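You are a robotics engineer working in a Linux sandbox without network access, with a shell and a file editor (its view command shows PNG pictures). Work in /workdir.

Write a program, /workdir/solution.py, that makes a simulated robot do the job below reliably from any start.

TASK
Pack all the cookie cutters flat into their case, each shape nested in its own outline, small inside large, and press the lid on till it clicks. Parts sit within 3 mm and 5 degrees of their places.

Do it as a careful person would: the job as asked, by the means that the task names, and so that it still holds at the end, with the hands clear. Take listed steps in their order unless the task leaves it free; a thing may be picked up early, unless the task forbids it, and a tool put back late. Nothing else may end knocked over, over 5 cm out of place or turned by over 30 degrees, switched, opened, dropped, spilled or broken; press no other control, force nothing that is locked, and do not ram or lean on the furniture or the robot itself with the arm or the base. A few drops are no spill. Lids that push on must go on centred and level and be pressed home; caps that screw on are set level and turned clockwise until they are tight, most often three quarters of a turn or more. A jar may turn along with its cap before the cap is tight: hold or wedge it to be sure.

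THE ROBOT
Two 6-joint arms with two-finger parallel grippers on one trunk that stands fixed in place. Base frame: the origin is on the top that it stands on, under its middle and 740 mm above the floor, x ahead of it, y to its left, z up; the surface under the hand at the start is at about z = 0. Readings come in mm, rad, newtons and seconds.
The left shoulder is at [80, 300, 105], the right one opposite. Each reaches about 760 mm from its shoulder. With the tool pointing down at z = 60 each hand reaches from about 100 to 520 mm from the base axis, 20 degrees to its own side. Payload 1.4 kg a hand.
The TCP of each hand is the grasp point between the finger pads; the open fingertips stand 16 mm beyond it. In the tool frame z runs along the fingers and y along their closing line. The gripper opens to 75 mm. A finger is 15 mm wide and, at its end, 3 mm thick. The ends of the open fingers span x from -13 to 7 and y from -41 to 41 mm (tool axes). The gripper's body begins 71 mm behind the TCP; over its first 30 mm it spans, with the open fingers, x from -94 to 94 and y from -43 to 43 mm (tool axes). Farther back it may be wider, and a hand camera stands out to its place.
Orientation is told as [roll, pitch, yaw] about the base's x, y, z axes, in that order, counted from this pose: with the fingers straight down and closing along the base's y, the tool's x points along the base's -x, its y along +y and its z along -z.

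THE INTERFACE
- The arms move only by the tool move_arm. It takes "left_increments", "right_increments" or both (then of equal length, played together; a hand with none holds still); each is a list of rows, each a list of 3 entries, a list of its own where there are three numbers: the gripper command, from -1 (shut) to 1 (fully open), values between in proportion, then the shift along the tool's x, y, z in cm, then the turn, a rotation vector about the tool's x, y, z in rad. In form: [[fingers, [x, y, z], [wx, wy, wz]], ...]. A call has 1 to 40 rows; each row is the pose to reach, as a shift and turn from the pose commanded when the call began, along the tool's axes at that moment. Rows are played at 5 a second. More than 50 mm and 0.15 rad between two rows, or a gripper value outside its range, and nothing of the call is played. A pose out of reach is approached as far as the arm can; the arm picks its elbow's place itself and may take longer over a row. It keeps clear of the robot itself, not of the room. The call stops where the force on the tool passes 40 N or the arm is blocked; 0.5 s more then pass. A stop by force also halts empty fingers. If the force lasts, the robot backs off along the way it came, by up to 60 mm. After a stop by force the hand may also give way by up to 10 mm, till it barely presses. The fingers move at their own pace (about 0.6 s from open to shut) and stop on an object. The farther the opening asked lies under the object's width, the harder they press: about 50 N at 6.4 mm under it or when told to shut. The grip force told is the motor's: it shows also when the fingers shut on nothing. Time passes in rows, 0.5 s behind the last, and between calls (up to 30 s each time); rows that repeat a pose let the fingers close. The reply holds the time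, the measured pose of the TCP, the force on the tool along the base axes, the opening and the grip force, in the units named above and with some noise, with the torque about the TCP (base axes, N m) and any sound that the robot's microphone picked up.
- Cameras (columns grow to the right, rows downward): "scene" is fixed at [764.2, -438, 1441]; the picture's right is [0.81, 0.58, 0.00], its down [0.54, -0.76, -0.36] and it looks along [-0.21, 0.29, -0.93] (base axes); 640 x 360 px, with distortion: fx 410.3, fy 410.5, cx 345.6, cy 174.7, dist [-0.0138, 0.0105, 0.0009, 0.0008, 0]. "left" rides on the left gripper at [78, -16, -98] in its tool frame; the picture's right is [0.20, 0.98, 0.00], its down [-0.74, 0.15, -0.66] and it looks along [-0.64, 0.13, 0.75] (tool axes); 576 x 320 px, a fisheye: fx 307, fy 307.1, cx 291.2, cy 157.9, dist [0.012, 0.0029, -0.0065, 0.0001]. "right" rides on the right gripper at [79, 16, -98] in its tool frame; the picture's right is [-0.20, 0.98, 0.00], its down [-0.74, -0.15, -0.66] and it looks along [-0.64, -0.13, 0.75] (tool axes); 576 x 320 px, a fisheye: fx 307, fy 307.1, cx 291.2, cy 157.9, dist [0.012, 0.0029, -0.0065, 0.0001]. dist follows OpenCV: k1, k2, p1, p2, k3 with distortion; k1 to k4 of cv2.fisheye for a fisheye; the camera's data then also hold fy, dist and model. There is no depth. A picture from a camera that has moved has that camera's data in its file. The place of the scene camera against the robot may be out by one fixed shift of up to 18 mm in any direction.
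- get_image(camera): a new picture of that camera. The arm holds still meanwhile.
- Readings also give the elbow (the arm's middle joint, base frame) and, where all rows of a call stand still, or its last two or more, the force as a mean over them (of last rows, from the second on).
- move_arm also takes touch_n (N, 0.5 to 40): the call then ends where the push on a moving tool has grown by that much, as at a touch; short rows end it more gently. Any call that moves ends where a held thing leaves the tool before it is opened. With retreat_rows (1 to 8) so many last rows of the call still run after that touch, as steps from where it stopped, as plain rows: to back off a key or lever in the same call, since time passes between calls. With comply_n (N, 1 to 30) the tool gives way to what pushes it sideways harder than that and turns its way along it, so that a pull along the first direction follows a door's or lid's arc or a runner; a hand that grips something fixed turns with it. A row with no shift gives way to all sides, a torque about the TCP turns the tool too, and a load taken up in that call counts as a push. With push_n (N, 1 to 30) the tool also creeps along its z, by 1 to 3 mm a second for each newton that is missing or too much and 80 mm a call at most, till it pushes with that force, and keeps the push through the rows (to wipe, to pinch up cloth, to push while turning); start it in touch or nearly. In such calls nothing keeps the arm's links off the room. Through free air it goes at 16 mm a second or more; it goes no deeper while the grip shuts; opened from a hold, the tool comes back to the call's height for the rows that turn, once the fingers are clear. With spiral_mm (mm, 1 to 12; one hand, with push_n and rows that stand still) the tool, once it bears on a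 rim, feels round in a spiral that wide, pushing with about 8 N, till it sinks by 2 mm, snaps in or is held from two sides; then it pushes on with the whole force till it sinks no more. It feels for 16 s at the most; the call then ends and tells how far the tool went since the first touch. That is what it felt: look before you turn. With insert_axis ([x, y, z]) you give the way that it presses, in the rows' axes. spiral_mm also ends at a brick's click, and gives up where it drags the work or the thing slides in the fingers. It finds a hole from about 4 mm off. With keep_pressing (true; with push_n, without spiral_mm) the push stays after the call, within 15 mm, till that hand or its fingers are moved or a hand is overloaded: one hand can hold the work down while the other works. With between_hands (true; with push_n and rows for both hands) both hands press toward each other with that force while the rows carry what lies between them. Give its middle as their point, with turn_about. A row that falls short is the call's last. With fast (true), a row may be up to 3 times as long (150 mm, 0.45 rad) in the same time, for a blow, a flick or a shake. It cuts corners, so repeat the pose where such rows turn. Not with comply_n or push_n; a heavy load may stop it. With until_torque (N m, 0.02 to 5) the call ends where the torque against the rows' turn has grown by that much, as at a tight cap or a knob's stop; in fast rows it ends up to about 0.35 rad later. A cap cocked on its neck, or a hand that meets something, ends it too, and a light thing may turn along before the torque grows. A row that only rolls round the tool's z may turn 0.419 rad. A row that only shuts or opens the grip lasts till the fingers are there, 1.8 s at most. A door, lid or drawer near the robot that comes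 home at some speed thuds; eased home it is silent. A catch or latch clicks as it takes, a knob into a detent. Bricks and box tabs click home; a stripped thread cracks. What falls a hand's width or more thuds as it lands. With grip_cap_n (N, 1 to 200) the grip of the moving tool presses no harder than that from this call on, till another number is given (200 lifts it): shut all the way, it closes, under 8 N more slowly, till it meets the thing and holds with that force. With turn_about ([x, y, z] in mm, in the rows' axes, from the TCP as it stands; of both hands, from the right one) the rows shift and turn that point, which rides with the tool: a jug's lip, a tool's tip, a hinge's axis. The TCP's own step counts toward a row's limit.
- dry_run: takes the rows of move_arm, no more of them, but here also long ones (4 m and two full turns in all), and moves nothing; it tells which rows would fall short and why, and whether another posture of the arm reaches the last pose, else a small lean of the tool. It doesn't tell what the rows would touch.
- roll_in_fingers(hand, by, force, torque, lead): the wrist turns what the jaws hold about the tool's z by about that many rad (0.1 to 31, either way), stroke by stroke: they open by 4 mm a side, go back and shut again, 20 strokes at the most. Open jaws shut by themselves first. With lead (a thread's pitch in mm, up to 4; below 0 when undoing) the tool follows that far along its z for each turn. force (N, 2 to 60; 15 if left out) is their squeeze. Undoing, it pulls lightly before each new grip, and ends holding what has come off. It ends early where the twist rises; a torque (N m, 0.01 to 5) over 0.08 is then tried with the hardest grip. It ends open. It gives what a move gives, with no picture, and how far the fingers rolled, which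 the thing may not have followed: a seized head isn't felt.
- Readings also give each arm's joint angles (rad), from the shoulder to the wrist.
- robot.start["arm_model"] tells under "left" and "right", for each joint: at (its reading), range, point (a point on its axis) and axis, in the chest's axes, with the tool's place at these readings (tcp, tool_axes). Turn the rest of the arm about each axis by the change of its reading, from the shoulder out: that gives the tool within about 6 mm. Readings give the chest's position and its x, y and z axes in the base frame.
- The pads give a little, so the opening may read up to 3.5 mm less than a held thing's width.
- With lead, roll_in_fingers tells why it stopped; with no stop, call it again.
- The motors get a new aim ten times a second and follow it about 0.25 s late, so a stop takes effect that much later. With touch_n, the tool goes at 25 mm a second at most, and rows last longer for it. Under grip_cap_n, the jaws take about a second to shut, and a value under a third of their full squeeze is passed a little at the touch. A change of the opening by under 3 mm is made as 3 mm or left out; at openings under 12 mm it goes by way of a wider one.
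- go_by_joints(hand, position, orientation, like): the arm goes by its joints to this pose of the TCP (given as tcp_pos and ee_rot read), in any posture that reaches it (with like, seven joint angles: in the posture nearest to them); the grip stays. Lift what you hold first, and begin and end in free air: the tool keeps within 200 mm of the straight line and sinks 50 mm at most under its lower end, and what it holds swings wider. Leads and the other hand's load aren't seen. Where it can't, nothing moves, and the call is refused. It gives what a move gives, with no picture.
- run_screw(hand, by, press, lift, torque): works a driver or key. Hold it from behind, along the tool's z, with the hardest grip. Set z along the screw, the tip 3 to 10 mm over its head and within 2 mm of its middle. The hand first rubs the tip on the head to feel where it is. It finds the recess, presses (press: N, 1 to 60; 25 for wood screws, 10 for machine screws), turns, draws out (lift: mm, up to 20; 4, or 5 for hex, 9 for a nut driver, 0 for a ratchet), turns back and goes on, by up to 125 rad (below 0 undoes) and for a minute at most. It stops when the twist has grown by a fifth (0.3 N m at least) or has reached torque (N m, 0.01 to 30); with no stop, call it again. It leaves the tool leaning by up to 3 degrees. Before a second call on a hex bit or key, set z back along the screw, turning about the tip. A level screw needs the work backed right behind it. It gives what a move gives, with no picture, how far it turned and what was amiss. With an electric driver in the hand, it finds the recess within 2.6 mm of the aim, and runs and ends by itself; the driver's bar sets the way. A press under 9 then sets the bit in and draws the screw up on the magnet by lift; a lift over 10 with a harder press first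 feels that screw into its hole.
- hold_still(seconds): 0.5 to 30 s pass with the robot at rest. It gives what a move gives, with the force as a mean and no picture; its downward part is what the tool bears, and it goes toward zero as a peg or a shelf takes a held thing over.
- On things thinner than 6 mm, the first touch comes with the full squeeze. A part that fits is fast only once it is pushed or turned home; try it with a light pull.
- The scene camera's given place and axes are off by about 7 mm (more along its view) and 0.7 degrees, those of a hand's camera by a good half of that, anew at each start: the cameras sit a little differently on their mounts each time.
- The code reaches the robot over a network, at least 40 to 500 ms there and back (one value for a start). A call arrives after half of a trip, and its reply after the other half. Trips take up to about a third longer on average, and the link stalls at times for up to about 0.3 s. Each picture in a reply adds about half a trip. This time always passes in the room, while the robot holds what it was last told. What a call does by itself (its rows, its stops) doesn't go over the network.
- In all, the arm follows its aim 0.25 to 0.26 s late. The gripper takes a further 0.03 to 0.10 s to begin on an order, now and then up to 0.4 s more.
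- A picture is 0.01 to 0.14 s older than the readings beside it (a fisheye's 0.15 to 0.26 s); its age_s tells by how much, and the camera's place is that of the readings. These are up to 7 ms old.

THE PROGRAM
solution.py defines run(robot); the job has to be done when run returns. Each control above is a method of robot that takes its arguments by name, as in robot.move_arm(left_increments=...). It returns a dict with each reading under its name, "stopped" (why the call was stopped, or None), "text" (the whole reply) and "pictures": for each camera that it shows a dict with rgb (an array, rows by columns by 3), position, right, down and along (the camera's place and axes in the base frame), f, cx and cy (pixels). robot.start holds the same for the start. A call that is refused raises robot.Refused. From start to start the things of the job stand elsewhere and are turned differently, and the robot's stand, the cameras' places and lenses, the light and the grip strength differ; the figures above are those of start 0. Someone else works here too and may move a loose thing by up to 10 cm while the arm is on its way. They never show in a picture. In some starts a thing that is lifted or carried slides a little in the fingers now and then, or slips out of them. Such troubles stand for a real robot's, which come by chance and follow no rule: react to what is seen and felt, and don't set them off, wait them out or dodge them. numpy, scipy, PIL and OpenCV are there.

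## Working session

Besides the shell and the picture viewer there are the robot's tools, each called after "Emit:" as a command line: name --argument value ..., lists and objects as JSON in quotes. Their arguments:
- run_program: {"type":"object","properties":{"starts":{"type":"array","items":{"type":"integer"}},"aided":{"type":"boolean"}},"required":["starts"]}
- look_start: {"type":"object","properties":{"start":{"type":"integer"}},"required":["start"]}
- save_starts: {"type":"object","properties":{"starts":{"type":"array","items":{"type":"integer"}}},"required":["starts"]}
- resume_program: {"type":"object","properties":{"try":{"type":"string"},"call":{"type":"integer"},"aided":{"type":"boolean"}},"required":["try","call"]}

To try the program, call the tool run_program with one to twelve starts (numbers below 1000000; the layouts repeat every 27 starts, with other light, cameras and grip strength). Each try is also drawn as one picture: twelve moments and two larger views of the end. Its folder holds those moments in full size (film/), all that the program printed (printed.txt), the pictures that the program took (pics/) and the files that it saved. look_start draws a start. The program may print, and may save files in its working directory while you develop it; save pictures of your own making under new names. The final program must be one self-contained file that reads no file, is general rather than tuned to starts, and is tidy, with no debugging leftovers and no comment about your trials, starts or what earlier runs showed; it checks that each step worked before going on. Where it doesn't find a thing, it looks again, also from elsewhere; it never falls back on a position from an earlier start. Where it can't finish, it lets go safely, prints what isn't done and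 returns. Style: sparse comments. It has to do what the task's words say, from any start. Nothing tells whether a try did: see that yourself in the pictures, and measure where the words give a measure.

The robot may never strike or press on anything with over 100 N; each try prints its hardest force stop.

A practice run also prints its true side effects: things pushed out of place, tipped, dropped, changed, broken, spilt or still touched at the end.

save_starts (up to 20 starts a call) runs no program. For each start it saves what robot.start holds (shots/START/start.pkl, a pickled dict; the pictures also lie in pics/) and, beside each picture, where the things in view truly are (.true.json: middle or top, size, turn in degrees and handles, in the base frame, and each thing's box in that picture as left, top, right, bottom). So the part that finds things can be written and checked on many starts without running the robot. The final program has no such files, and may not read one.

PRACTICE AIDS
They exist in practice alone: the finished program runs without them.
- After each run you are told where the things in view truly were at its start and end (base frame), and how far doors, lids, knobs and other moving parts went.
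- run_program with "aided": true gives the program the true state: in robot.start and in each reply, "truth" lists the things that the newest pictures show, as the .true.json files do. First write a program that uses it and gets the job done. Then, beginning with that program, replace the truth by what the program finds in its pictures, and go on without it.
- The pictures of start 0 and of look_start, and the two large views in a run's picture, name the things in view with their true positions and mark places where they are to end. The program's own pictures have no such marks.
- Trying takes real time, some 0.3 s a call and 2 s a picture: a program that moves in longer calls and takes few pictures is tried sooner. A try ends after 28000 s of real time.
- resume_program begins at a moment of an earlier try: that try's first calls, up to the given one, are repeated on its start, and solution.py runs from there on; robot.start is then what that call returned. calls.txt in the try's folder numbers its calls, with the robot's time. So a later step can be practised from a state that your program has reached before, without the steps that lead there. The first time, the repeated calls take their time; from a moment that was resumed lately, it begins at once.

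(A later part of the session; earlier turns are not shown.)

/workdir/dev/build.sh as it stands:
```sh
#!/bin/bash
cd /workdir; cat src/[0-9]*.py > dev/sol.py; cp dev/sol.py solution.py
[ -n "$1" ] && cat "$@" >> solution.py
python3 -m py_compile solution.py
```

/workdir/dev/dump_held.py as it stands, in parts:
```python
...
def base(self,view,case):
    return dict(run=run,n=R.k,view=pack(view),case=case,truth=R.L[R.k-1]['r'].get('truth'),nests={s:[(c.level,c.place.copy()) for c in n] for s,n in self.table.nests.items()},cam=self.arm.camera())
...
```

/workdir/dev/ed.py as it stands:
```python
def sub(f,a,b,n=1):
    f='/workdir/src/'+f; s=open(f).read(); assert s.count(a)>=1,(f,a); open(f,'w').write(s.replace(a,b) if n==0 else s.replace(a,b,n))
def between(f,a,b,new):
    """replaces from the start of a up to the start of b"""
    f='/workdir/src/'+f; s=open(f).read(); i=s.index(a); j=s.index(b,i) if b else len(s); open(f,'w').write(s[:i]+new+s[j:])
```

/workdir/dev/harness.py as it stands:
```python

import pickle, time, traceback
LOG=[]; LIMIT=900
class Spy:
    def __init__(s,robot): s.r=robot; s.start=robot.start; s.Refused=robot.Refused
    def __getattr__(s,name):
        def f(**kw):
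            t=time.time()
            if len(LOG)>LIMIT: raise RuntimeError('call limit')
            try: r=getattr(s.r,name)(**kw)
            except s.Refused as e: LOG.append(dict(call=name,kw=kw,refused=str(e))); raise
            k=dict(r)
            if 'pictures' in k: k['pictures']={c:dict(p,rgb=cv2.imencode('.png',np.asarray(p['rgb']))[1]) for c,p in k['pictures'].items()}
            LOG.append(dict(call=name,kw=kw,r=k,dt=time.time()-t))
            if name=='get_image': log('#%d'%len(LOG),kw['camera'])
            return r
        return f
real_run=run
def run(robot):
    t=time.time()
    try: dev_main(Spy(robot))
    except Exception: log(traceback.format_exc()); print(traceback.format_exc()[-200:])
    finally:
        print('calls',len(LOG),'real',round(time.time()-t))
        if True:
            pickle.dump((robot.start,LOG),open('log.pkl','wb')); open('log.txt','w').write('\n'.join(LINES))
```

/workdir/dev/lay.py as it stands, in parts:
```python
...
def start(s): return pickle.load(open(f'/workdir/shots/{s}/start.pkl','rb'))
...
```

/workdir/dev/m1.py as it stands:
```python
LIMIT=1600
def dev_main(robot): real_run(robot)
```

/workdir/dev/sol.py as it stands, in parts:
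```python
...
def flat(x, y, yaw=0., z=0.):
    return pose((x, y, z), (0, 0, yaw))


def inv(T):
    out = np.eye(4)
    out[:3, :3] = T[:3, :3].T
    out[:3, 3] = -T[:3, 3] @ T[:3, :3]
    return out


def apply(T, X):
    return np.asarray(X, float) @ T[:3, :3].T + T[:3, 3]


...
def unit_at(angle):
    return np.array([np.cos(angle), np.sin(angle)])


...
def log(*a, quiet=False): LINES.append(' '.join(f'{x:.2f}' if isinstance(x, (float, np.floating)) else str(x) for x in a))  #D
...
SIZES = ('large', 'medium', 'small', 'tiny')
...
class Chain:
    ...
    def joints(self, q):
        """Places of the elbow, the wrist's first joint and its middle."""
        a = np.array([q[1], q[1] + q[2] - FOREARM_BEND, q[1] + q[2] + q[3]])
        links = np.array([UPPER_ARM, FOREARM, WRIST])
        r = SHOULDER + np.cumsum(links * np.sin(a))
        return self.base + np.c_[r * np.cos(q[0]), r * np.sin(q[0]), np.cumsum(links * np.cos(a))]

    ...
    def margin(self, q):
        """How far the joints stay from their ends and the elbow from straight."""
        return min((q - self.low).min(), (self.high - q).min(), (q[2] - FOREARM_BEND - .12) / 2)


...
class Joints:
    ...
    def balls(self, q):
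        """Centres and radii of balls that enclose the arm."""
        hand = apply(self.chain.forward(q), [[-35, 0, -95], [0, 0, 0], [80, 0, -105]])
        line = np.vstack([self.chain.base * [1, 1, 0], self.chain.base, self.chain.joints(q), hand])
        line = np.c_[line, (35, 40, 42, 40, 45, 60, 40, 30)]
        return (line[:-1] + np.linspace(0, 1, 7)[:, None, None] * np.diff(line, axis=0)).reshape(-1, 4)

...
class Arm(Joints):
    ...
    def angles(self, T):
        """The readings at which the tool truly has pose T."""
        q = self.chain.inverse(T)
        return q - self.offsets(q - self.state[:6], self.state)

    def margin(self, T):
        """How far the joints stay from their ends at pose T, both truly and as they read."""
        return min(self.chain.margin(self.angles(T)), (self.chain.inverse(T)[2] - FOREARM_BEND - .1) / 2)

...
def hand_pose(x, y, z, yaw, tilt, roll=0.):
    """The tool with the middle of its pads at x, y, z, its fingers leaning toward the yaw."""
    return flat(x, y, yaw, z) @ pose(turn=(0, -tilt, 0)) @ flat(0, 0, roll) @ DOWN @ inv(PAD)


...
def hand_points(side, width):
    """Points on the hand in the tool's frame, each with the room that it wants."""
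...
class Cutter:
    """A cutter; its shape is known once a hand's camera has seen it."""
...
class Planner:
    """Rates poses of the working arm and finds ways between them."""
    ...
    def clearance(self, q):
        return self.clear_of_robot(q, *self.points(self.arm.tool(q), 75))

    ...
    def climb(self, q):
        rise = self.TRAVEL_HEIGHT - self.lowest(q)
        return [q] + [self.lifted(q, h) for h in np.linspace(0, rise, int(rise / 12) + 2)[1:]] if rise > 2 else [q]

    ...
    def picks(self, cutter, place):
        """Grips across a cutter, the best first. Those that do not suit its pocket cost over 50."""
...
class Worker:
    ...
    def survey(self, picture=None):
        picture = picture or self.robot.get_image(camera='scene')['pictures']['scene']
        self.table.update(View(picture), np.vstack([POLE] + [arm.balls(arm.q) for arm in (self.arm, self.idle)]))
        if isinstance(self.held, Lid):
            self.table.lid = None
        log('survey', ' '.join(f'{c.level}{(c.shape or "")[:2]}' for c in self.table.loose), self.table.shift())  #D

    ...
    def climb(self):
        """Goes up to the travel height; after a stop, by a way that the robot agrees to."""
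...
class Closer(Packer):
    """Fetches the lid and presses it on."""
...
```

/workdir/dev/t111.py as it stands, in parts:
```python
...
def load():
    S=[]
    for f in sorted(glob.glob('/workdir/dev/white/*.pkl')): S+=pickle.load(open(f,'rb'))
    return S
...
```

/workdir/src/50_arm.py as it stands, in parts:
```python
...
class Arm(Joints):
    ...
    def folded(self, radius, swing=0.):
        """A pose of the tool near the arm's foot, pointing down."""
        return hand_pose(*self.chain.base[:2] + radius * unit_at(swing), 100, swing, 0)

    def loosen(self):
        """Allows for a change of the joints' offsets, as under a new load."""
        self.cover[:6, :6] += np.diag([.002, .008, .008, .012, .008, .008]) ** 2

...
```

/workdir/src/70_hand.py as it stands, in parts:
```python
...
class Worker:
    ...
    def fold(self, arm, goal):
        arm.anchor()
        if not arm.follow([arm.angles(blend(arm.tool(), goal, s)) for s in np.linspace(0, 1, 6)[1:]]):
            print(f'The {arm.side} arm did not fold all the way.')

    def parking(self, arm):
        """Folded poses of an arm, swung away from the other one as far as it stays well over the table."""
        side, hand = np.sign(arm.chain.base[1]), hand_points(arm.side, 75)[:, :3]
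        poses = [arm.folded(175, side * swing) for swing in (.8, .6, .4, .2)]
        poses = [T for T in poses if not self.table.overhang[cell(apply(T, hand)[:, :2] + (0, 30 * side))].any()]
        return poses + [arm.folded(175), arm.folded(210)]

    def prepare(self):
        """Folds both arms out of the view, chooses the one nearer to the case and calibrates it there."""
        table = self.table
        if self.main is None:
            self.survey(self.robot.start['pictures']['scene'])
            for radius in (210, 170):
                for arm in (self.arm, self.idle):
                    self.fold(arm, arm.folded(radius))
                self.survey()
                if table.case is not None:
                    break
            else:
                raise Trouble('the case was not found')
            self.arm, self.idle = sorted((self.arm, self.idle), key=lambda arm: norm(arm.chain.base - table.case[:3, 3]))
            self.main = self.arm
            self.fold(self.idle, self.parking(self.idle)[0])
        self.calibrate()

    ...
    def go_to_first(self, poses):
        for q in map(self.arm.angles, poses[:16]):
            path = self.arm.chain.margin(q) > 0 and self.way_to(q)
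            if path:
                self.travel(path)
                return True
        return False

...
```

```bash
cd /workdir; cat dev/t156.py; cat dev/t157.py; sed -n 1,33p src/70_hand.py; sed -n 76,130p src/70_hand.py; grep -n "def balls" -A22 src/50_arm.py
```

```text
import pickle,json,glob
from sol import *
class Fake:
    def __init__(s,n): s.start=pickle.load(open(f'/workdir/shots/{n}/start.pkl','rb'))
for n in range(27):
    if n==22: continue
    job=Closer(Fake(n)); job.survey(job.robot.start['pictures']['scene']); t=job.table
    job.arm,job.idle=job.idle,job.arm; job.main=job.arm
    P=[job.idle.folded(175)]; sw=np.arctan2(*(P[0][:2,3]-job.idle.chain.base[:2])[::-1])
    job.idle.q=job.idle.angles(P[0]); plan=Planner(job.arm,job.idle,t)
    tr=json.load(open(glob.glob(f'/workdir/shots/{n}/pics/*scene.true.json')[0])); tr=tr if isinstance(tr,list) else tr['things']
    cs=[Cutter(SIZES.index(x['name'].split()[0]),flat(*x['centre'][:2],np.radians(x['yaw'])),x['name'].split()[1]) for x in tr if x['name'].endswith('cutter')]
    t.loose=cs; out=[]
    for c in cs:
        if c.place[1,3]>120:
            g=plan.picks(c,c.place); out.append(f"{c.place[:2,3].astype(int).tolist()}:{g[0].cost:.0f}" if g else f"{c.place[:2,3].astype(int).tolist()}:none/{len(plan.pinches(c))}")
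    print(n,f'{sw:.1f}',f'{job.idle.chain.margin(job.idle.q):.2f}',*out)
import pickle,glob,sys,numpy as np
for d in sorted(sum((glob.glob(f'/workdir/runs/{r}_start*') for r in sys.argv[1:]),[])):
    try: st,L=pickle.load(open(d+'/log.pkl','rb'))
    except Exception: continue
    prev=None; hits=[]; last={}; big=0
    for i,c in enumerate(L):
        r=c.get('r',{})
        if 'left_tcp_pos' not in r: continue
        mover='left' if 'left_increments' in c['kw'] or c['kw'].get('hand')=='left' else 'right'
        other='right' if mover=='left' else 'left'; last[mover]=i
        if prev is not None and i-last.get(other,-9)>4:
            m=np.linalg.norm(np.subtract(r[other+'_tcp_pos'],prev[other+'_tcp_pos']))
            if m>1.2: hits.append((i,round(float(m),1)))
        prev=r
    stops=[(i,str(c['r']['stopped'])[:40]) for i,c in enumerate(L) if c.get('r',{}).get('stopped') and 'left the' not in str(c['r']['stopped'])]
    print(d[-12:],hits[:5],stops[:4])
# ---------------------------------------------------------------- seeing and handling

ROUGH = (8, 8, 6, 4, 3, 2, 2)


class Worker:
    """One arm at work, with what it knows of the table. The other arm stays folded."""

    def __init__(self, robot):
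        self.robot, self.arm, self.idle = robot, Arm(robot, 'left'), Arm(robot, 'right')
        self.table = Table((self.arm, self.idle))
        self.main = self.plan = self.goal = self.held = self.sight = None
        self.held_width = self.attempts = self.setbacks = 0
        self.dropped_at = np.zeros(3)

    @property
    def grasp(self):
        """The held thing in the tool's frame; sight has it in the camera's."""
        return self.arm.mount() @ self.sight

    def survey(self, picture=None):
        picture = picture or self.robot.get_image(camera='scene')['pictures']['scene']
        self.table.update(View(picture), np.vstack([POLE] + [arm.balls(arm.q) for arm in (self.arm, self.idle)]))
        if isinstance(self.held, Lid):
            self.table.lid = None
        log('survey', ' '.join(f'{c.level}{(c.shape or "")[:2]}' for c in self.table.loose), self.table.shift())  #D

    def fold(self, arm, goal):
        arm.anchor()
        if not arm.follow([arm.angles(blend(arm.tool(), goal, s)) for s in np.linspace(0, 1, 6)[1:]]):
            print(f'The {arm.side} arm did not fold all the way.')

    def parking(self, arm):

    def change_arms(self):
        if not self.go_to_first(self.parking(self.arm)):
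            raise Trouble('the arm could not be folded')
        self.arm, self.idle = self.idle, self.arm
        self.calibrate()

    def nearer_to_idle(self, thing):
        at = thing.place[:2, 3]
        return self.arm is self.main and norm(at - self.idle.chain.base[:2]) < norm(at - self.arm.chain.base[:2])

    def move(self, path, **options):
        if not self.arm.follow(path, **options):
            raise Trouble('the arm was stopped')

    def travel(self, path):
        self.move(path)
        self.arm.anchor()

    def climb(self):
        """Goes up to the travel height; after a stop, by a way that the robot agrees to."""
        arm = self.arm
        for path in self.plan.escapes(arm.q):
            if arm.sure or not path or not arm.objection(path):
                break
        else:
            path = self.plan.climb(arm.q)
        if path:
            self.move(path, step=18)
        if not arm.sure:
            arm.anchor()

    def way_to(self, q, onward=()):
        """A clear way to the joint angles that the robot has agreed to, or None."""
        if not self.arm.sure:
            self.climb()
        self.goal = self.arm.tool(([q] + list(onward))[-1])
        for path in itertools.islice(self.plan.routes(self.arm.q, q), 12):
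            objection = self.arm.objection(path + list(onward))
            if objection != 'way':
                return None if objection else path
        return None

    def go_to_first(self, poses):
        for q in map(self.arm.angles, poses[:16]):
            path = self.arm.chain.margin(q) > 0 and self.way_to(q)
            if path:
                self.travel(path)
                return True
        return False

    def go_and_look(self, target, attempt, **options):
        """Takes a picture of a point, from a different side at each attempt."""
        rolls = [(0, .8, -.8, 1.6, -1.6), (.8, 1.6), (-.8, -1.6), (0,)][attempt % 4]
        if self.held is None:
31:    def balls(self, q):
32-        """Centres and radii of balls that enclose the arm."""
33-        hand = apply(self.chain.forward(q), [[-35, 0, -95], [0, 0, 0], [80, 0, -105]])
34-        line = np.vstack([self.chain.base * [1, 1, 0], self.chain.base, self.chain.joints(q), hand])
35-        line = np.c_[line, (35, 40, 42, 40, 45, 60, 40, 30)]
36-        return (line[:-1] + np.linspace(0, 1, 7)[:, None, None] * np.diff(line, axis=0)).reshape(-1, 4)
37-
38-    def jump(self, q):
39-        """Goes to joint angles by the robot's own way. This absolute order makes the commanded pose known."""
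40-        T = self.chain.forward(q)
41-        angles = Rotation.from_matrix((T @ DOWN)[:3, :3]).as_euler('xyz')
42-        try:
43-            self.read(self.robot.go_by_joints(hand=self.side, position=T[:3, 3].tolist(), orientation=angles.tolist(),
44-                                              like=list(self.reply[self.side + '_joint angles'])))
45-        except self.robot.Refused:
46-            log('ANCHOR refused')  #D
47-            return
48-        self.aim, self.sure = (self.motor, False) if self.reply['stopped'] else (q, True)
49-
50-    def anchor(self):
51-        self.jump(np.clip(self.motor, self.chain.low + [.03, .03, .05, .03, .03, .03], self.chain.high - .03))
52-        self.doubt_friction(.01)
53-
```

```bash
cd /workdir/dev; ./build.sh >/dev/null; cat > t160.py <<'E'
import pickle,json,glob
from sol import *
class Fake:
    def __init__(s,n): s.start=pickle.load(open(f'/workdir/shots/{n}/start.pkl','rb'))
job=Closer(Fake(6)); a=job.arm
print(a.side,a.chain.low.round(2),a.chain.high.round(2))
for r,z,t in [(175,100,0),(210,100,0),(230,340,.9),(240,340,1.2),(260,300,.9),(260,360,1.1),(240,380,1.3),(220,300,1.0),(260,400,1.3)]:
    T=hand_pose(*a.chain.base[:2]+r*unit_at(0),z,0,t); q=a.angles(T); B=a.balls(q)
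    X=apply(T,hand_points('left',75)[:,:3])
    print(r,z,t,q.round(2),f'{a.chain.margin(q):.2f}',a.chain.joints(q).round(0).tolist(),'hand min z',X[:,2].min().round(),'max z',(B[:,2]+B[:,3]).max().round(),'minx',(B[:,0]-B[:,3]).min().round())
E
python3 t160.py; grep -n "POLE *=" ../src/*.py; grep -n "folded\|parking" ../src/*.py; grep -n "def stand_back" -A26 ../src/70_hand.py
```

```text
left [-3.  -1.5  0.3 -1.5 -1.5 -2.1] [2.6 2.1 3.  1.5 1.5 2.1]
175 100 0 [ 0.  -0.2  2.1  1.3 -0.   0. ] 0.25 [[26.0, 300.0, 364.0], [278.0, 300.0, 351.0], [278.0, 300.0, 277.0]] hand min z 96.0 max z 406.0 minx -16.0
210 100 0 [ 0.  -0.1  1.9  1.3 -0.   0. ] 0.27 [[61.0, 300.0, 369.0], [313.0, 300.0, 351.0], [312.0, 300.0, 277.0]] hand min z 96.0 max z 411.0 minx 19.0
230 340 0.9 [ 0.  -0.5  1.4  1.3 -0.   0. ] 0.24 [[-43.0, 300.0, 339.0], [123.0, 300.0, 529.0], [180.0, 300.0, 483.0]] hand min z 332.0 max z 569.0 minx -85.0
240 340 1.2 [ 0.  -0.8  1.8  0.9 -0.   0. ] 0.65 [[-100.0, 300.0, 298.0], [85.0, 300.0, 470.0], [153.0, 300.0, 443.0]] hand min z 301.0 max z 510.0 minx -142.0
260 300 0.9 [ 0.  -0.5  1.7  1.1 -0.   0. ] 0.45 [[-48.0, 300.0, 336.0], [152.0, 300.0, 488.0], [210.0, 300.0, 442.0]] hand min z 292.0 max z 528.0 minx -90.0
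260 360 1.1 [ 0.  -0.6  1.6  1.  -0.   0. ] 0.50 [[-58.0, 300.0, 331.0], [119.0, 300.0, 511.0], [184.0, 300.0, 477.0]] hand min z 336.0 max z 551.0 minx -100.0
240 380 1.3 [ 0.  -0.7  1.7  0.9 -0.   0. ] 0.66 [[-97.0, 300.0, 301.0], [73.0, 300.0, 488.0], [144.0, 300.0, 467.0]] hand min z 327.0 max z 528.0 minx -139.0
220 300 1.0 [ 0.  -0.7  1.8  1.1 -0.   0. ] 0.47 [[-94.0, 300.0, 304.0], [95.0, 300.0, 471.0], [157.0, 300.0, 430.0]] hand min z 290.0 max z 511.0 minx -136.0
260 400 1.3 [ 0.  -0.6  1.6  0.9 -0.   0. ] 0.62 [[-75.0, 300.0, 319.0], [93.0, 300.0, 508.0], [164.0, 300.0, 487.0]] hand min z 347.0 max z 548.0 minx -117.0
../src/62_plan.py:3:POLE = np.array([[15 - .28 * z, 0, z, 42 if z < 50 else 31] for z in range(0, 900, 20)])
../src/50_arm.py:209:    def folded(self, radius, swing=0.):
../src/70_hand.py:7:    """One arm at work, with what it knows of the table. The other arm stays folded."""
../src/70_hand.py:33:    def parking(self, arm):
../src/70_hand.py:36:        poses = [arm.folded(175, side * swing) for swing in (.8, .6, .4, .2)]
../src/70_hand.py:38:        return poses + [arm.folded(175), arm.folded(210)]
../src/70_hand.py:47:                    self.fold(arm, arm.folded(radius))
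../src/70_hand.py:55:            self.fold(self.idle, self.parking(self.idle)[0])
../src/70_hand.py:78:        if not self.go_to_first(self.parking(self.arm)):
../src/70_hand.py:79:            raise Trouble('the arm could not be folded')
../src/70_hand.py:139:        poses = [raised(self.arm.folded(200, swing), 10) for swing in swings]
136:    def stand_back(self, attempt):
137-        """Takes a scene picture with the arm out of the way, to one side or the other."""
138-        swings = np.linspace(-1.2, 1.2, 9)
139-        poses = [raised(self.arm.folded(200, swing), 10) for swing in swings]
140-        costs = [3 * self.plan.rate(T, 75) for T in poses] + swings * (-1) ** attempt
141-        poses = [poses[k] for k in np.argsort(costs) if costs[k] < np.inf]
142-        if poses and not self.go_to_first(poses) and self.held is None:
143-            self.arm.jump(self.arm.angles(raised(poses[0], 40)))
144-        self.survey()
145-
146-    def look(self):
147-        return self.arm.look(empty=self.held is None)
148-
149-    def contents(self, case):
150-        return [(cutter.body, case @ cutter.place) for nest in self.table.nests.values() for cutter in nest[-1:]]
151-
152-    def load_in_view(self):
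153-        return [] if self.held is None else [(self.held.body, self.sight)]
154-
155-    def see_case(self, view, wide=False, fresh=False):
156-        """The case in the camera's frame, or None."""
157-        body, start = case_body(), inv(self.arm.camera()) @ self.table.case
158-
159-        def fit_from(T, slide, reaches=ROUGH):
160-            T = view.slide(body, T, slide, self.load_in_view() + self.contents(T)) if slide else T
161-            return view.fit(body, T, (15, 15, 15, .08, .08, .1), reaches, self.load_in_view() + self.contents(T))
162-
```

```bash
cd /workdir/dev; cat > t161.py <<'E'
import pickle,json,glob,sys
from sol import *
class Fake:
    def __init__(s,n): s.start=pickle.load(open(f'/workdir/shots/{n}/start.pkl','rb'))
for n in (6,19,21,13,3,9,1):
    job=Closer(Fake(n)); job.survey(job.robot.start['pictures']['scene']); t=job.table
    job.arm,job.idle=job.idle,job.arm; job.main=job.arm; a=job.idle
    tr=json.load(open(glob.glob(f'/workdir/shots/{n}/pics/*scene.true.json')[0])); tr=tr if isinstance(tr,list) else tr['things']
    cs=[Cutter(SIZES.index(x['name'].split()[0]),flat(*x['centre'][:2],np.radians(x['yaw'])),x['name'].split()[1]) for x in tr if x['name'].endswith('cutter')]
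    t.loose=cs
    for r,z,tl in [(175,100,0),(260,340,1.),(250,420,1.2)]:
        a.q=a.angles(hand_pose(*a.chain.base[:2]+r*unit_at(0),z,0,tl)); plan=Planner(job.arm,a,t); out=[]
        for c in cs:
            if c.place[1,3]>120:
                g=plan.picks(c,c.place)
                if g:
                    q=job.arm.angles(c.place@inv(g[0].grasp)) if hasattr(g[0],'grasp') else job.arm.angles(c.place@inv(g[0][1]))
                    out.append(f"{c.place[:2,3].astype(int).tolist()}:{g[0].cost:.0f}/{plan.clearance(q):.0f}/{plan.clearance(plan.climb(q)[-1]):.0f}")
                else: out.append(f"{c.place[:2,3].astype(int).tolist()}:none")
        print(n,(r,z,tl),f'{a.chain.margin(a.q):.2f}',a.chain.joints(a.q)[0].round(),*out)
E
python3 t161.py
```

```text
Traceback (most recent call last):
  File "/workdir/dev/t161.py", line 17, in <module>
    q=job.arm.angles(c.place@inv(g[0].grasp)) if hasattr(g[0],'grasp') else job.arm.angles(c.place@inv(g[0][1]))
                                                                                                       ~~~~^^^
TypeError: 'Grip' object is not subscriptable
```

```bash
cd /workdir/dev; grep -n "class Grip" -A12 ../src/*.py | cut -d- -f3-; sed -i "s/q=job.arm.angles(c.place@inv(g\[0\].grasp)) if.*/q=job.arm.angles(c.place@inv([v for v in vars(g[0]).values() if np.shape(v)==(4,4)][0]))/" t161.py; python3 t161.py
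```

```text
../src/62_plan.py:57:class Grip:
    """A way to take a thing: its pose in the tool's frame before and after the fingers shut.

    The tool comes down at an offset, back, from the first of these. For a far cutter,
    foot is the place on its wall that the lower fingertip then creeps up to.
    """

    def __init__(self, cost, before, width, opening, after=None, back=np.eye(4), foot=None):
        self.cost, self.width, self.opening, self.back, self.foot = cost, width, min(opening, 75.), back, foot
        self.open, self.shut = before, before if after is None else after


def best_first(grips):
6 (175, 100, 0) 0.25 [ 26. 300. 364.] [489, 215]:none [255, 188]:55/81/-14
6 (260, 340, 1.0) 0.43 [-48. 300. 336.] [489, 215]:none [255, 188]:5/81/67
6 (250, 420, 1.2) 0.40 [-43. 300. 339.] [489, 215]:none [255, 188]:5/81/85
19 (175, 100, 0) 0.25 [ 26. 300. 363.] [194, 195]:54/25/18
19 (260, 340, 1.0) 0.43 [-47. 300. 336.] [194, 195]:3/25/31
19 (250, 420, 1.2) 0.40 [-42. 300. 339.] [194, 195]:3/25/31
21 (175, 100, 0) 0.25 [ 26. 300. 363.] [298, 212]:56/69/11
21 (260, 340, 1.0) 0.43 [-47. 300. 336.] [298, 212]:5/72/69
21 (250, 420, 1.2) 0.40 [-43. 300. 339.] [298, 212]:5/72/91
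13 (175, 100, 0) 0.25 [ 26. 300. 363.] [197, 226]:none [211, 127]:1/46/6 [366, 164]:7/99/35
13 (260, 340, 1.0) 0.43 [-47. 300. 336.] [197, 226]:3/59/67 [211, 127]:1/46/55 [366, 164]:5/102/91
13 (250, 420, 1.2) 0.40 [-43. 300. 339.] [197, 226]:3/59/75 [211, 127]:1/46/55 [366, 164]:5/102/122
3 (175, 100, 0) 0.25 [ 26. 300. 364.] [362, 130]:2/149/91
3 (260, 340, 1.0) 0.43 [-47. 300. 336.] [362, 130]:2/149/124
3 (250, 420, 1.2) 0.40 [-43. 300. 339.] [362, 130]:2/149/155
9 (175, 100, 0) 0.25 [ 26. 300. 363.] [321, 134]:2/131/33
9 (260, 340, 1.0) 0.43 [-47. 300. 336.] [321, 134]:1/133/111
9 (250, 420, 1.2) 0.40 [-42. 300. 339.] [321, 134]:1/133/149
1 (175, 100, 0) 0.25 [ 26. 300. 364.] [333, 143]:3/122/77
1 (260, 340, 1.0) 0.43 [-48. 300. 336.] [333, 143]:3/122/115
1 (250, 420, 1.2) 0.40 [-43. 300. 339.] [333, 143]:3/122/152
```

```bash
cd /workdir/dev; cat > e200.py <<'E'
from ed import *
between('70_hand.py','    def parking(self, arm):','    def prepare(self):','')
sub('70_hand.py','self.fold(self.idle, self.parking(self.idle)[0])','self.fold(self.idle, self.idle.parked())')
sub('70_hand.py','self.go_to_first(self.parking(self.arm))','self.go_to_first([self.arm.parked(), self.arm.folded(175), self.arm.folded(210)])')
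sub('70_hand.py','The other arm stays folded.','The other arm stays parked.')
sub('50_arm.py','    def loosen(self):','''    def parked(self):
        """A pose of the tool high enough for the other hand to pass under it."""
        return hand_pose(*self.chain.base[:2] + (250, 0), 420, 0, 1.2)

    def loosen(self):''')
E
cat ed.py; PYTHONPATH=. python3 e200.py; sed -n 26,55p ../src/70_hand.py; ./build.sh harness.py m1.py 2>&1 | tail -2; cat build.sh
```

```text
def sub(f,a,b,n=1):
    f='/workdir/src/'+f; s=open(f).read(); assert s.count(a)>=1,(f,a); open(f,'w').write(s.replace(a,b) if n==0 else s.replace(a,b,n))
def between(f,a,b,new):
    """replaces from the start of a up to the start of b"""
    f='/workdir/src/'+f; s=open(f).read(); i=s.index(a); j=s.index(b,i) if b else len(s); open(f,'w').write(s[:i]+new+s[j:])
        log('survey', ' '.join(f'{c.level}{(c.shape or "")[:2]}' for c in self.table.loose), self.table.shift())  #D

    def fold(self, arm, goal):
        arm.anchor()
        if not arm.follow([arm.angles(blend(arm.tool(), goal, s)) for s in np.linspace(0, 1, 6)[1:]]):
            print(f'The {arm.side} arm did not fold all the way.')

    def prepare(self):
        """Folds both arms out of the view, chooses the one nearer to the case and calibrates it there."""
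        table = self.table
        if self.main is None:
            self.survey(self.robot.start['pictures']['scene'])
            for radius in (210, 170):
                for arm in (self.arm, self.idle):
                    self.fold(arm, arm.folded(radius))
                self.survey()
                if table.case is not None:
                    break
            else:
                raise Trouble('the case was not found')
            self.arm, self.idle = sorted((self.arm, self.idle), key=lambda arm: norm(arm.chain.base - table.case[:3, 3]))
            self.main = self.arm
            self.fold(self.idle, self.idle.parked())
        self.calibrate()

    def calibrate(self):
        """Looks at the case from three sides, which tells how the arm's readings and the scene camera are off."""
        table, told = self.table, self.table.case
        self.plan = Planner(self.arm, self.idle, table)
        self.find_case(fresh=True)
cat: harness.py: No such file or directory
cat: m1.py: No such file or directory
#!/bin/bash
cd /workdir; cat src/[0-9]*.py > dev/sol.py; cp dev/sol.py solution.py
[ -n "$1" ] && cat "$@" >> solution.py
python3 -m py_compile solution.py
```

```bash
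cd /workdir; dev/build.sh dev/harness.py dev/m1.py; tail -20 solution.py
```

```text
            if len(LOG)>LIMIT: raise RuntimeError('call limit')
            try: r=getattr(s.r,name)(**kw)
            except s.Refused as e: LOG.append(dict(call=name,kw=kw,refused=str(e))); raise
            k=dict(r)
            if 'pictures' in k: k['pictures']={c:dict(p,rgb=cv2.imencode('.png',np.asarray(p['rgb']))[1]) for c,p in k['pictures'].items()}
            LOG.append(dict(call=name,kw=kw,r=k,dt=time.time()-t))
            if name=='get_image': log('#%d'%len(LOG),kw['camera'])
            return r
        return f
real_run=run
def run(robot):
    t=time.time()
    try: dev_main(Spy(robot))
    except Exception: log(traceback.format_exc()); print(traceback.format_exc()[-200:])
    finally:
        print('calls',len(LOG),'real',round(time.time()-t))
        if True:
            pickle.dump((robot.start,LOG),open('log.pkl','wb')); open('log.txt','w').write('\n'.join(LINES))
LIMIT=1600
def dev_main(robot): real_run(robot)
```

Emit:
run_program --starts '[411,424,426,418,405,427]' --aided true

```text
start 411: the program ran to its end; ended at 1499 s after 988 calls; force stops 0; side effects: none; picture: runs/072_start411/film.png
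truly, at the start (base frame, mm): large star cutter middle [73.0, -132.0, 11.0], turned 39.0 degrees; medium star cutter middle [333.0, -105.0, 11.0], turned -92.0 degrees; small star cutter middle [485.0, 115.0, 11.0], turned -56.0 degrees; large heart cutter middle [614.0, -233.0, 11.0], turned -57.0 degrees; medium heart cutter middle [257.0, 14.0, 11.0], turned 72.0 degrees; small heart cutter middle [517.0, -244.0, 11.0], turned 140.0 degrees; large round cutter middle [803.0, -160.0, 11.0], turned 114.0 degrees; medium round cutter middle [422.0, -275.0, 11.0], turned 130.0 degrees; small round cutter middle [741.0, -325.0, 11.0], turned 137.0 degrees; tiny round cutter middle [257.0, -59.0, 11.0], turned -163.0 degrees; large square cutter middle [489.0, 215.0, 11.0], turned 108.0 degrees; medium square cutter middle [334.0, -383.0, 11.0], turned -94.0 degrees; small square cutter middle [255.0, 188.0, 11.0], turned 112.0 degrees; cutter case lid middle [793.0, 60.0, 21.0], turned 30.0 degrees; cookie cutter case middle [500.0, -80.0, 18.0], turned 0.0 degrees
truly, at the end (base frame, mm): large star cutter middle [452.0, -37.0, 19.0], turned 145.0 degrees; medium star cutter middle [453.0, -37.0, 19.0], turned 144.0 degrees; small star cutter middle [457.0, -34.0, 19.0], turned -73.0 degrees; large heart cutter middle [544.0, -33.0, 19.0], turned 0.0 degrees; medium heart cutter middle [545.0, -34.0, 19.0], turned 1.0 degrees; small heart cutter middle [544.0, -33.0, 19.0], turned 1.0 degrees; large round cutter middle [455.0, -124.0, 19.0], turned 179.0 degrees; medium round cutter middle [455.0, -124.0, 19.0], turned -100.0 degrees; small round cutter middle [455.0, -125.0, 19.0], turned 52.0 degrees; tiny round cutter middle [455.0, -125.0, 19.0], turned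 -112.0 degrees; large square cutter middle [546.0, -124.0, 19.0], turned 91.0 degrees; medium square cutter middle [545.0, -124.0, 19.0], turned -89.0 degrees; small square cutter middle [545.0, -124.0, 19.0], turned 89.0 degrees; cutter case lid middle [499.0, -80.0, 48.0], turned 0.0 degrees; cookie cutter case middle [499.0, -80.0, 18.0], turned 0.0 degrees
Trying again: the fingers did not get down beside the small square cutter.
The cutters are packed and the lid has clicked shut.
calls 988 real 1903

start 424: the program ran to its end; ended at 1055 s after 682 calls; force stops 0; side effects: none; picture: runs/072_start424/film.png
truly, at the start (base frame, mm): large star cutter middle [340.0, 56.0, 11.0], turned 60.0 degrees; medium star cutter middle [474.0, 26.0, 11.0], turned -96.0 degrees; small star cutter middle [210.0, -12.0, 11.0], turned 170.0 degrees; large heart cutter middle [277.0, -318.0, 11.0], turned -135.0 degrees; medium heart cutter middle [194.0, 195.0, 11.0], turned -22.0 degrees; small heart cutter middle [377.0, -399.0, 11.0], turned -112.0 degrees; large round cutter middle [527.0, -457.0, 11.0], turned -2.0 degrees; medium round cutter middle [70.0, -103.0, 11.0], turned 85.0 degrees; small round cutter middle [441.0, -291.0, 11.0], turned 57.0 degrees; tiny round cutter middle [89.0, 97.0, 11.0], turned 27.0 degrees; large square cutter middle [512.0, -340.0, 11.0], turned 36.0 degrees; medium square cutter middle [135.0, -161.0, 11.0], turned 70.0 degrees; small square cutter middle [552.0, -23.0, 11.0], turned -9.0 degrees; cutter case lid middle [706.0, -102.0, 21.0], turned -140.0 degrees; cookie cutter case middle [368.0, -127.0, 18.0], turned -45.0 degrees
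truly, at the end (base frame, mm): large star cutter middle [364.0, -65.0, 19.0], turned 98.0 degrees; medium star cutter middle [370.0, -65.0, 19.0], turned -117.0 degrees; small square cutter middle [368.0, -191.0, 19.0], turned -135.0 degrees; cutter case lid middle [368.0, -127.0, 48.0], turned 135.0 degrees; cookie cutter case middle [368.0, -127.0, 18.0], turned -45.0 degrees
The cutters are packed and the lid has clicked shut.
calls 682 real 1446

start 426: the program ran to its end; ended at 977 s after 770 calls; force stops 0; side effects: none; picture: runs/072_start426/film.png
truly, at the start (base frame, mm): large star cutter middle [298.0, 212.0, 11.0], turned -75.0 degrees; medium star cutter middle [420.0, 6.0, 11.0], turned -90.0 degrees; small star cutter middle [473.0, -436.0, 11.0], turned 91.0 degrees; large heart cutter middle [423.0, -524.0, 11.0], turned -107.0 degrees; medium heart cutter middle [318.0, 23.0, 11.0], turned -150.0 degrees; small heart cutter middle [778.0, -365.0, 11.0], turned 75.0 degrees; large round cutter middle [708.0, -479.0, 11.0], turned -151.0 degrees; medium round cutter middle [272.0, -316.0, 11.0], turned 56.0 degrees; small round cutter middle [792.0, -263.0, 11.0], turned -28.0 degrees; tiny round cutter middle [60.0, -114.0, 11.0], turned 62.0 degrees; large square cutter middle [625.0, -396.0, 11.0], turned -24.0 degrees; medium square cutter middle [209.0, 106.0, 11.0], turned 25.0 degrees; small square cutter middle [281.0, -89.0, 11.0], turned -92.0 degrees; cutter case lid middle [700.0, -99.0, 21.0], turned -119.0 degrees; cookie cutter case middle [438.0, -198.0, 18.0], turned -45.0 degrees
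truly, at the end (base frame, mm): large star cutter middle [440.0, -132.0, 19.0], turned -45.0 degrees; medium star cutter middle [441.0, -136.0, 19.0], turned -117.0 degrees; medium heart cutter middle [504.0, -198.0, 19.0], turned -45.0 degrees; small heart cutter middle [505.0, -196.0, 19.0], turned -45.0 degrees; small round cutter middle [375.0, -198.0, 19.0], turned -77.0 degrees; cutter case lid middle [438.0, -198.0, 48.0], turned -45.0 degrees; cookie cutter case middle [438.0, -198.0, 18.0], turned -45.0 degrees
Trying again: the fingers did not get down beside the large round cutter.
Trying again: the fingers did not get down beside the large round cutter.
The cutters are packed and the lid has clicked shut.
calls 770 real 1341

start 418: the program ran to its end; ended at 1090 s after 743 calls; force stops 0; side effects: none; picture: runs/072_start418/film.png
truly, at the start (base frame, mm): large star cutter middle [197.0, 226.0, 11.0], turned 176.0 degrees; medium star cutter middle [499.0, -10.0, 11.0], turned -79.0 degrees; small star cutter middle [211.0, 127.0, 11.0], turned -41.0 degrees; large heart cutter middle [267.0, -295.0, 11.0], turned -162.0 degrees; medium heart cutter middle [366.0, 164.0, 11.0], turned -48.0 degrees; small heart cutter middle [583.0, -330.0, 11.0], turned 68.0 degrees; large round cutter middle [510.0, -459.0, 11.0], turned -122.0 degrees; medium round cutter middle [451.0, -340.0, 11.0], turned 87.0 degrees; small round cutter middle [653.0, -384.0, 11.0], turned 73.0 degrees; tiny round cutter middle [294.0, 76.0, 11.0], turned -62.0 degrees; large square cutter middle [537.0, 117.0, 11.0], turned 145.0 degrees; medium square cutter middle [192.0, -83.0, 11.0], turned -131.0 degrees; small square cutter middle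 [168.0, 78.0, 11.0], turned -151.0 degrees; cutter case lid middle [694.0, -154.0, 21.0], turned -58.0 degrees; cookie cutter case middle [368.0, -127.0, 18.0], turned -45.0 degrees
truly, at the end (base frame, mm): large star cutter middle [365.0, -64.0, 19.0], turned 99.0 degrees; medium star cutter middle [371.0, -62.0, 19.0], turned -45.0 degrees; medium heart cutter middle [433.0, -127.0, 19.0], turned -45.0 degrees; tiny round cutter middle [305.0, -127.0, 19.0], turned -106.0 degrees; large square cutter middle [368.0, -190.0, 19.0], turned 45.0 degrees; cutter case lid middle [368.0, -127.0, 48.0], turned -45.0 degrees; cookie cutter case middle [368.0, -127.0, 18.0], turned -45.0 degrees
The cutters are packed and the lid has clicked shut.
calls 743 real 1587

start 405: the program ran to its end; ended at 1102 s after 821 calls; force stops 0; side effects: none; picture: runs/072_start405/film.png
truly, at the start (base frame, mm): large star cutter middle [208.0, 167.0, 11.0], turned 174.0 degrees; medium star cutter middle [325.0, -356.0, 11.0], turned -27.0 degrees; small star cutter middle [585.0, -144.0, 11.0], turned -52.0 degrees; large heart cutter middle [501.0, -429.0, 11.0], turned -73.0 degrees; medium heart cutter middle [331.0, -25.0, 11.0], turned 37.0 degrees; small heart cutter middle [649.0, -197.0, 11.0], turned -175.0 degrees; large round cutter middle [610.0, -498.0, 11.0], turned -43.0 degrees; medium round cutter middle [231.0, -176.0, 11.0], turned -63.0 degrees; small round cutter middle [622.0, -373.0, 11.0], turned -83.0 degrees; tiny round cutter middle [184.0, -65.0, 11.0], turned -57.0 degrees; large square cutter middle [708.0, -286.0, 11.0], turned -104.0 degrees; medium square cutter middle [106.0, -161.0, 11.0], turned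 -46.0 degrees; small square cutter middle [299.0, -119.0, 11.0], turned 46.0 degrees; cutter case lid middle [805.0, -118.0, 21.0], turned 120.0 degrees; cookie cutter case middle [438.0, -198.0, 18.0], turned -45.0 degrees
truly, at the end (base frame, mm): small star cutter middle [438.0, -136.0, 19.0], turned 171.0 degrees; medium heart cutter middle [503.0, -198.0, 19.0], turned -44.0 degrees; small heart cutter middle [503.0, -198.0, 19.0], turned -45.0 degrees; large square cutter middle [439.0, -261.0, 19.0], turned 135.0 degrees; cutter case lid middle [438.0, -198.0, 48.0], turned 135.0 degrees; cookie cutter case middle [438.0, -198.0, 18.0], turned -45.0 degrees
Trying again: the small star cutter is not where it was.
Trying again: the small star cutter is not where it was.
Trying again: the small star cutter is not where it was.
The cutters are packed and the lid has clicked shut.
calls 821 real 1439

start 427: the program ran to its end; ended at 1072 s after 772 calls; force stops 0; side effects: none; picture: runs/072_start427/film.png
truly, at the start (base frame, mm): large star cutter middle [447.0, 402.0, 11.0], turned -68.0 degrees; medium star cutter middle [810.0, 399.0, 11.0], turned -127.0 degrees; small star cutter middle [329.0, 562.0, 11.0], turned 144.0 degrees; large heart cutter middle [259.0, 48.0, 11.0], turned -115.0 degrees; medium heart cutter middle [294.0, 465.0, 11.0], turned -93.0 degrees; small heart cutter middle [140.0, 77.0, 11.0], turned 127.0 degrees; large round cutter middle [113.0, -78.0, 11.0], turned 87.0 degrees; medium round cutter middle [468.0, 70.0, 11.0], turned 104.0 degrees; small round cutter middle [227.0, 273.0, 11.0], turned 154.0 degrees; tiny round cutter middle [626.0, 355.0, 11.0], turned -177.0 degrees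; large square cutter middle [188.0, 170.0, 11.0], turned -68.0 degrees; medium square cutter middle [605.0, 223.0, 11.0], turned 62.0 degrees; small square cutter middle [273.0, 367.0, 11.0], turned 180.0 degrees; cutter case lid middle [388.0, -206.0, 21.0], turned 71.0 degrees; cookie cutter case middle [368.0, 198.0, 18.0], turned -135.0 degrees
truly, at the end (base frame, mm): cutter case lid middle [368.0, 198.0, 48.0], turned 45.0 degrees
The cutters are packed and the lid has clicked shut.
calls 772 real 1484
```

```bash
cd /workdir/dev; python3 t157.py 072; python3 score.py ../runs/072_start*; cp -r ../src ../src_bak_072
```

```text
072_start405 [] []
072_start411 [] []
072_start418 [] []
072_start424 [(198, 1.3)] []
072_start426 [] []
072_start427 [] []
../runs/072_start405 lahe 1.7 2d; mehe 1.0; smhe 1.0; laro 0.4; mero 0.6; smro 0.6; tiro 1.6; lasq 1.2; mesq 1.1; smsq 1.2; last 1.0; mest 1.4; smst 0.3
../runs/072_start411 lahe 2.1; mehe 1.1; smhe 0.7; laro 1.4; mero 1.4; smro 1.0; tiro 1.0; lasq 2.2; mesq 1.4; smsq 1.4; last 0.5; mest 0.4; smst 1.3
../runs/072_start418 lahe 1.1; mehe 1.0; smhe 0.5; laro 0.4; mero 0.6; smro 0.6; tiro 0.6; lasq 0.6; mesq 0.4; smsq 0.4; last 0.2; mest 1.3; smst 0.9
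../runs/072_start424 lahe 1.1 2d; mehe 0.6; smhe 0.5; laro 0.4; mero 0.6; smro 0.6; tiro 0.6; lasq 0.4; mesq 1.1; smsq 0.4; last 1.6; mest 0.6; smst 0.4
../runs/072_start426 lahe 0.4; mehe 2.0; smhe 2.7; laro 0.4; mero 0.6; smro 0.6; tiro 0.6; lasq 1.1; mesq 0.6; smsq 0.4; last 0.3; mest 1.0; smst 0.9
../runs/072_start427 lahe 1.0; mehe 0.4; smhe 0.5; laro 1.1; mero 0.4; smro 1.1; tiro 0.4; lasq 1.4; mesq 0.6; smsq 0.4; last 0.4; mest 0.4; smst 1.2
```

```bash
cd /workdir/dev; cat > t162.py <<'E'
import pickle,numpy as np
st,L=pickle.load(open('../runs/072_start424/log.pkl','rb'))
for i in range(193,203):
    c=L[i]; r=c.get('r',{})
    if 'left_tcp_pos' in r: print(i,c['call'],r['left_tcp_pos'],r['left_force'],r['right_tcp_pos'],np.round(r['right_ee_rot'],2),r['right_force'],r['right_elbow'],np.round(r['right_joint angles'],2))
E
python3 t162.py; grep -n "Trying\|setback" ../runs/072_start405/log.txt | head; 
```

```text
193 move_arm [299.7, 301.9, 428.4] [-0.2, 0.1, -0.1] [202.8, 54.2, 29.0] [-0.04 -0.01  1.6 ] [0.1, 0.7, -2.0] [114.9, -138.8, 321.9] [ 1.24  0.61  0.    1.42  1.1   1.61 -0.36]
194 move_arm [299.7, 301.9, 428.4] [0.2, 0.6, 0.6] [202.6, 54.1, 29.0] [-0.04 -0.01  1.6 ] [0.1, -0.8, -0.4] [114.9, -138.8, 321.9] [ 1.24  0.61  0.    1.42  1.1   1.61 -0.36]
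195 move_arm [299.7, 301.9, 428.4] [-1.1, -0.1, -1.2] [202.6, 53.0, 81.1] [-0.04 -0.01  1.6 ] [-0.3, -1.0, -2.7] [113.0, -145.0, 327.0] [ 1.24  0.57  0.    1.25  1.29  1.61 -0.36]
198 move_arm [299.6, 300.6, 428.6] [0.3, 2.0, 1.7] [365.3, -186.7, 71.5] [ 0.    0.04 -0.79] [-0.8, -0.3, 1.7] [160.1, -277.0, 355.9] [0.22 0.32 0.   1.67 1.17 1.53 1.01]
199 move_arm [299.6, 300.7, 428.6] [-0.2, 1.9, 1.5] [366.2, -186.3, 71.5] [ 0.    0.04 -0.79] [-0.2, -0.7, 2.6] [161.0, -277.0, 356.1] [0.22 0.32 0.   1.67 1.16 1.53 1.01]
200 go_by_joints [299.6, 300.6, 428.6] [0.1, 2.2, 0.7] [365.9, -186.2, 71.9] [ 0.    0.04 -0.78] [-0.6, 0.9, 0.4] [160.1, -276.9, 356.0] [0.22 0.32 0.   1.67 1.17 1.53 1.01]
202 move_arm [299.6, 300.5, 428.5] [0.2, 1.5, 0.7] [368.2, -185.9, 45.4] [ 0.02 -0.03 -0.78] [3.5, 0.2, 0.0] [156.1, -276.0, 357.0] [0.25 0.3  0.   1.79 1.01 1.58 1.02]
```

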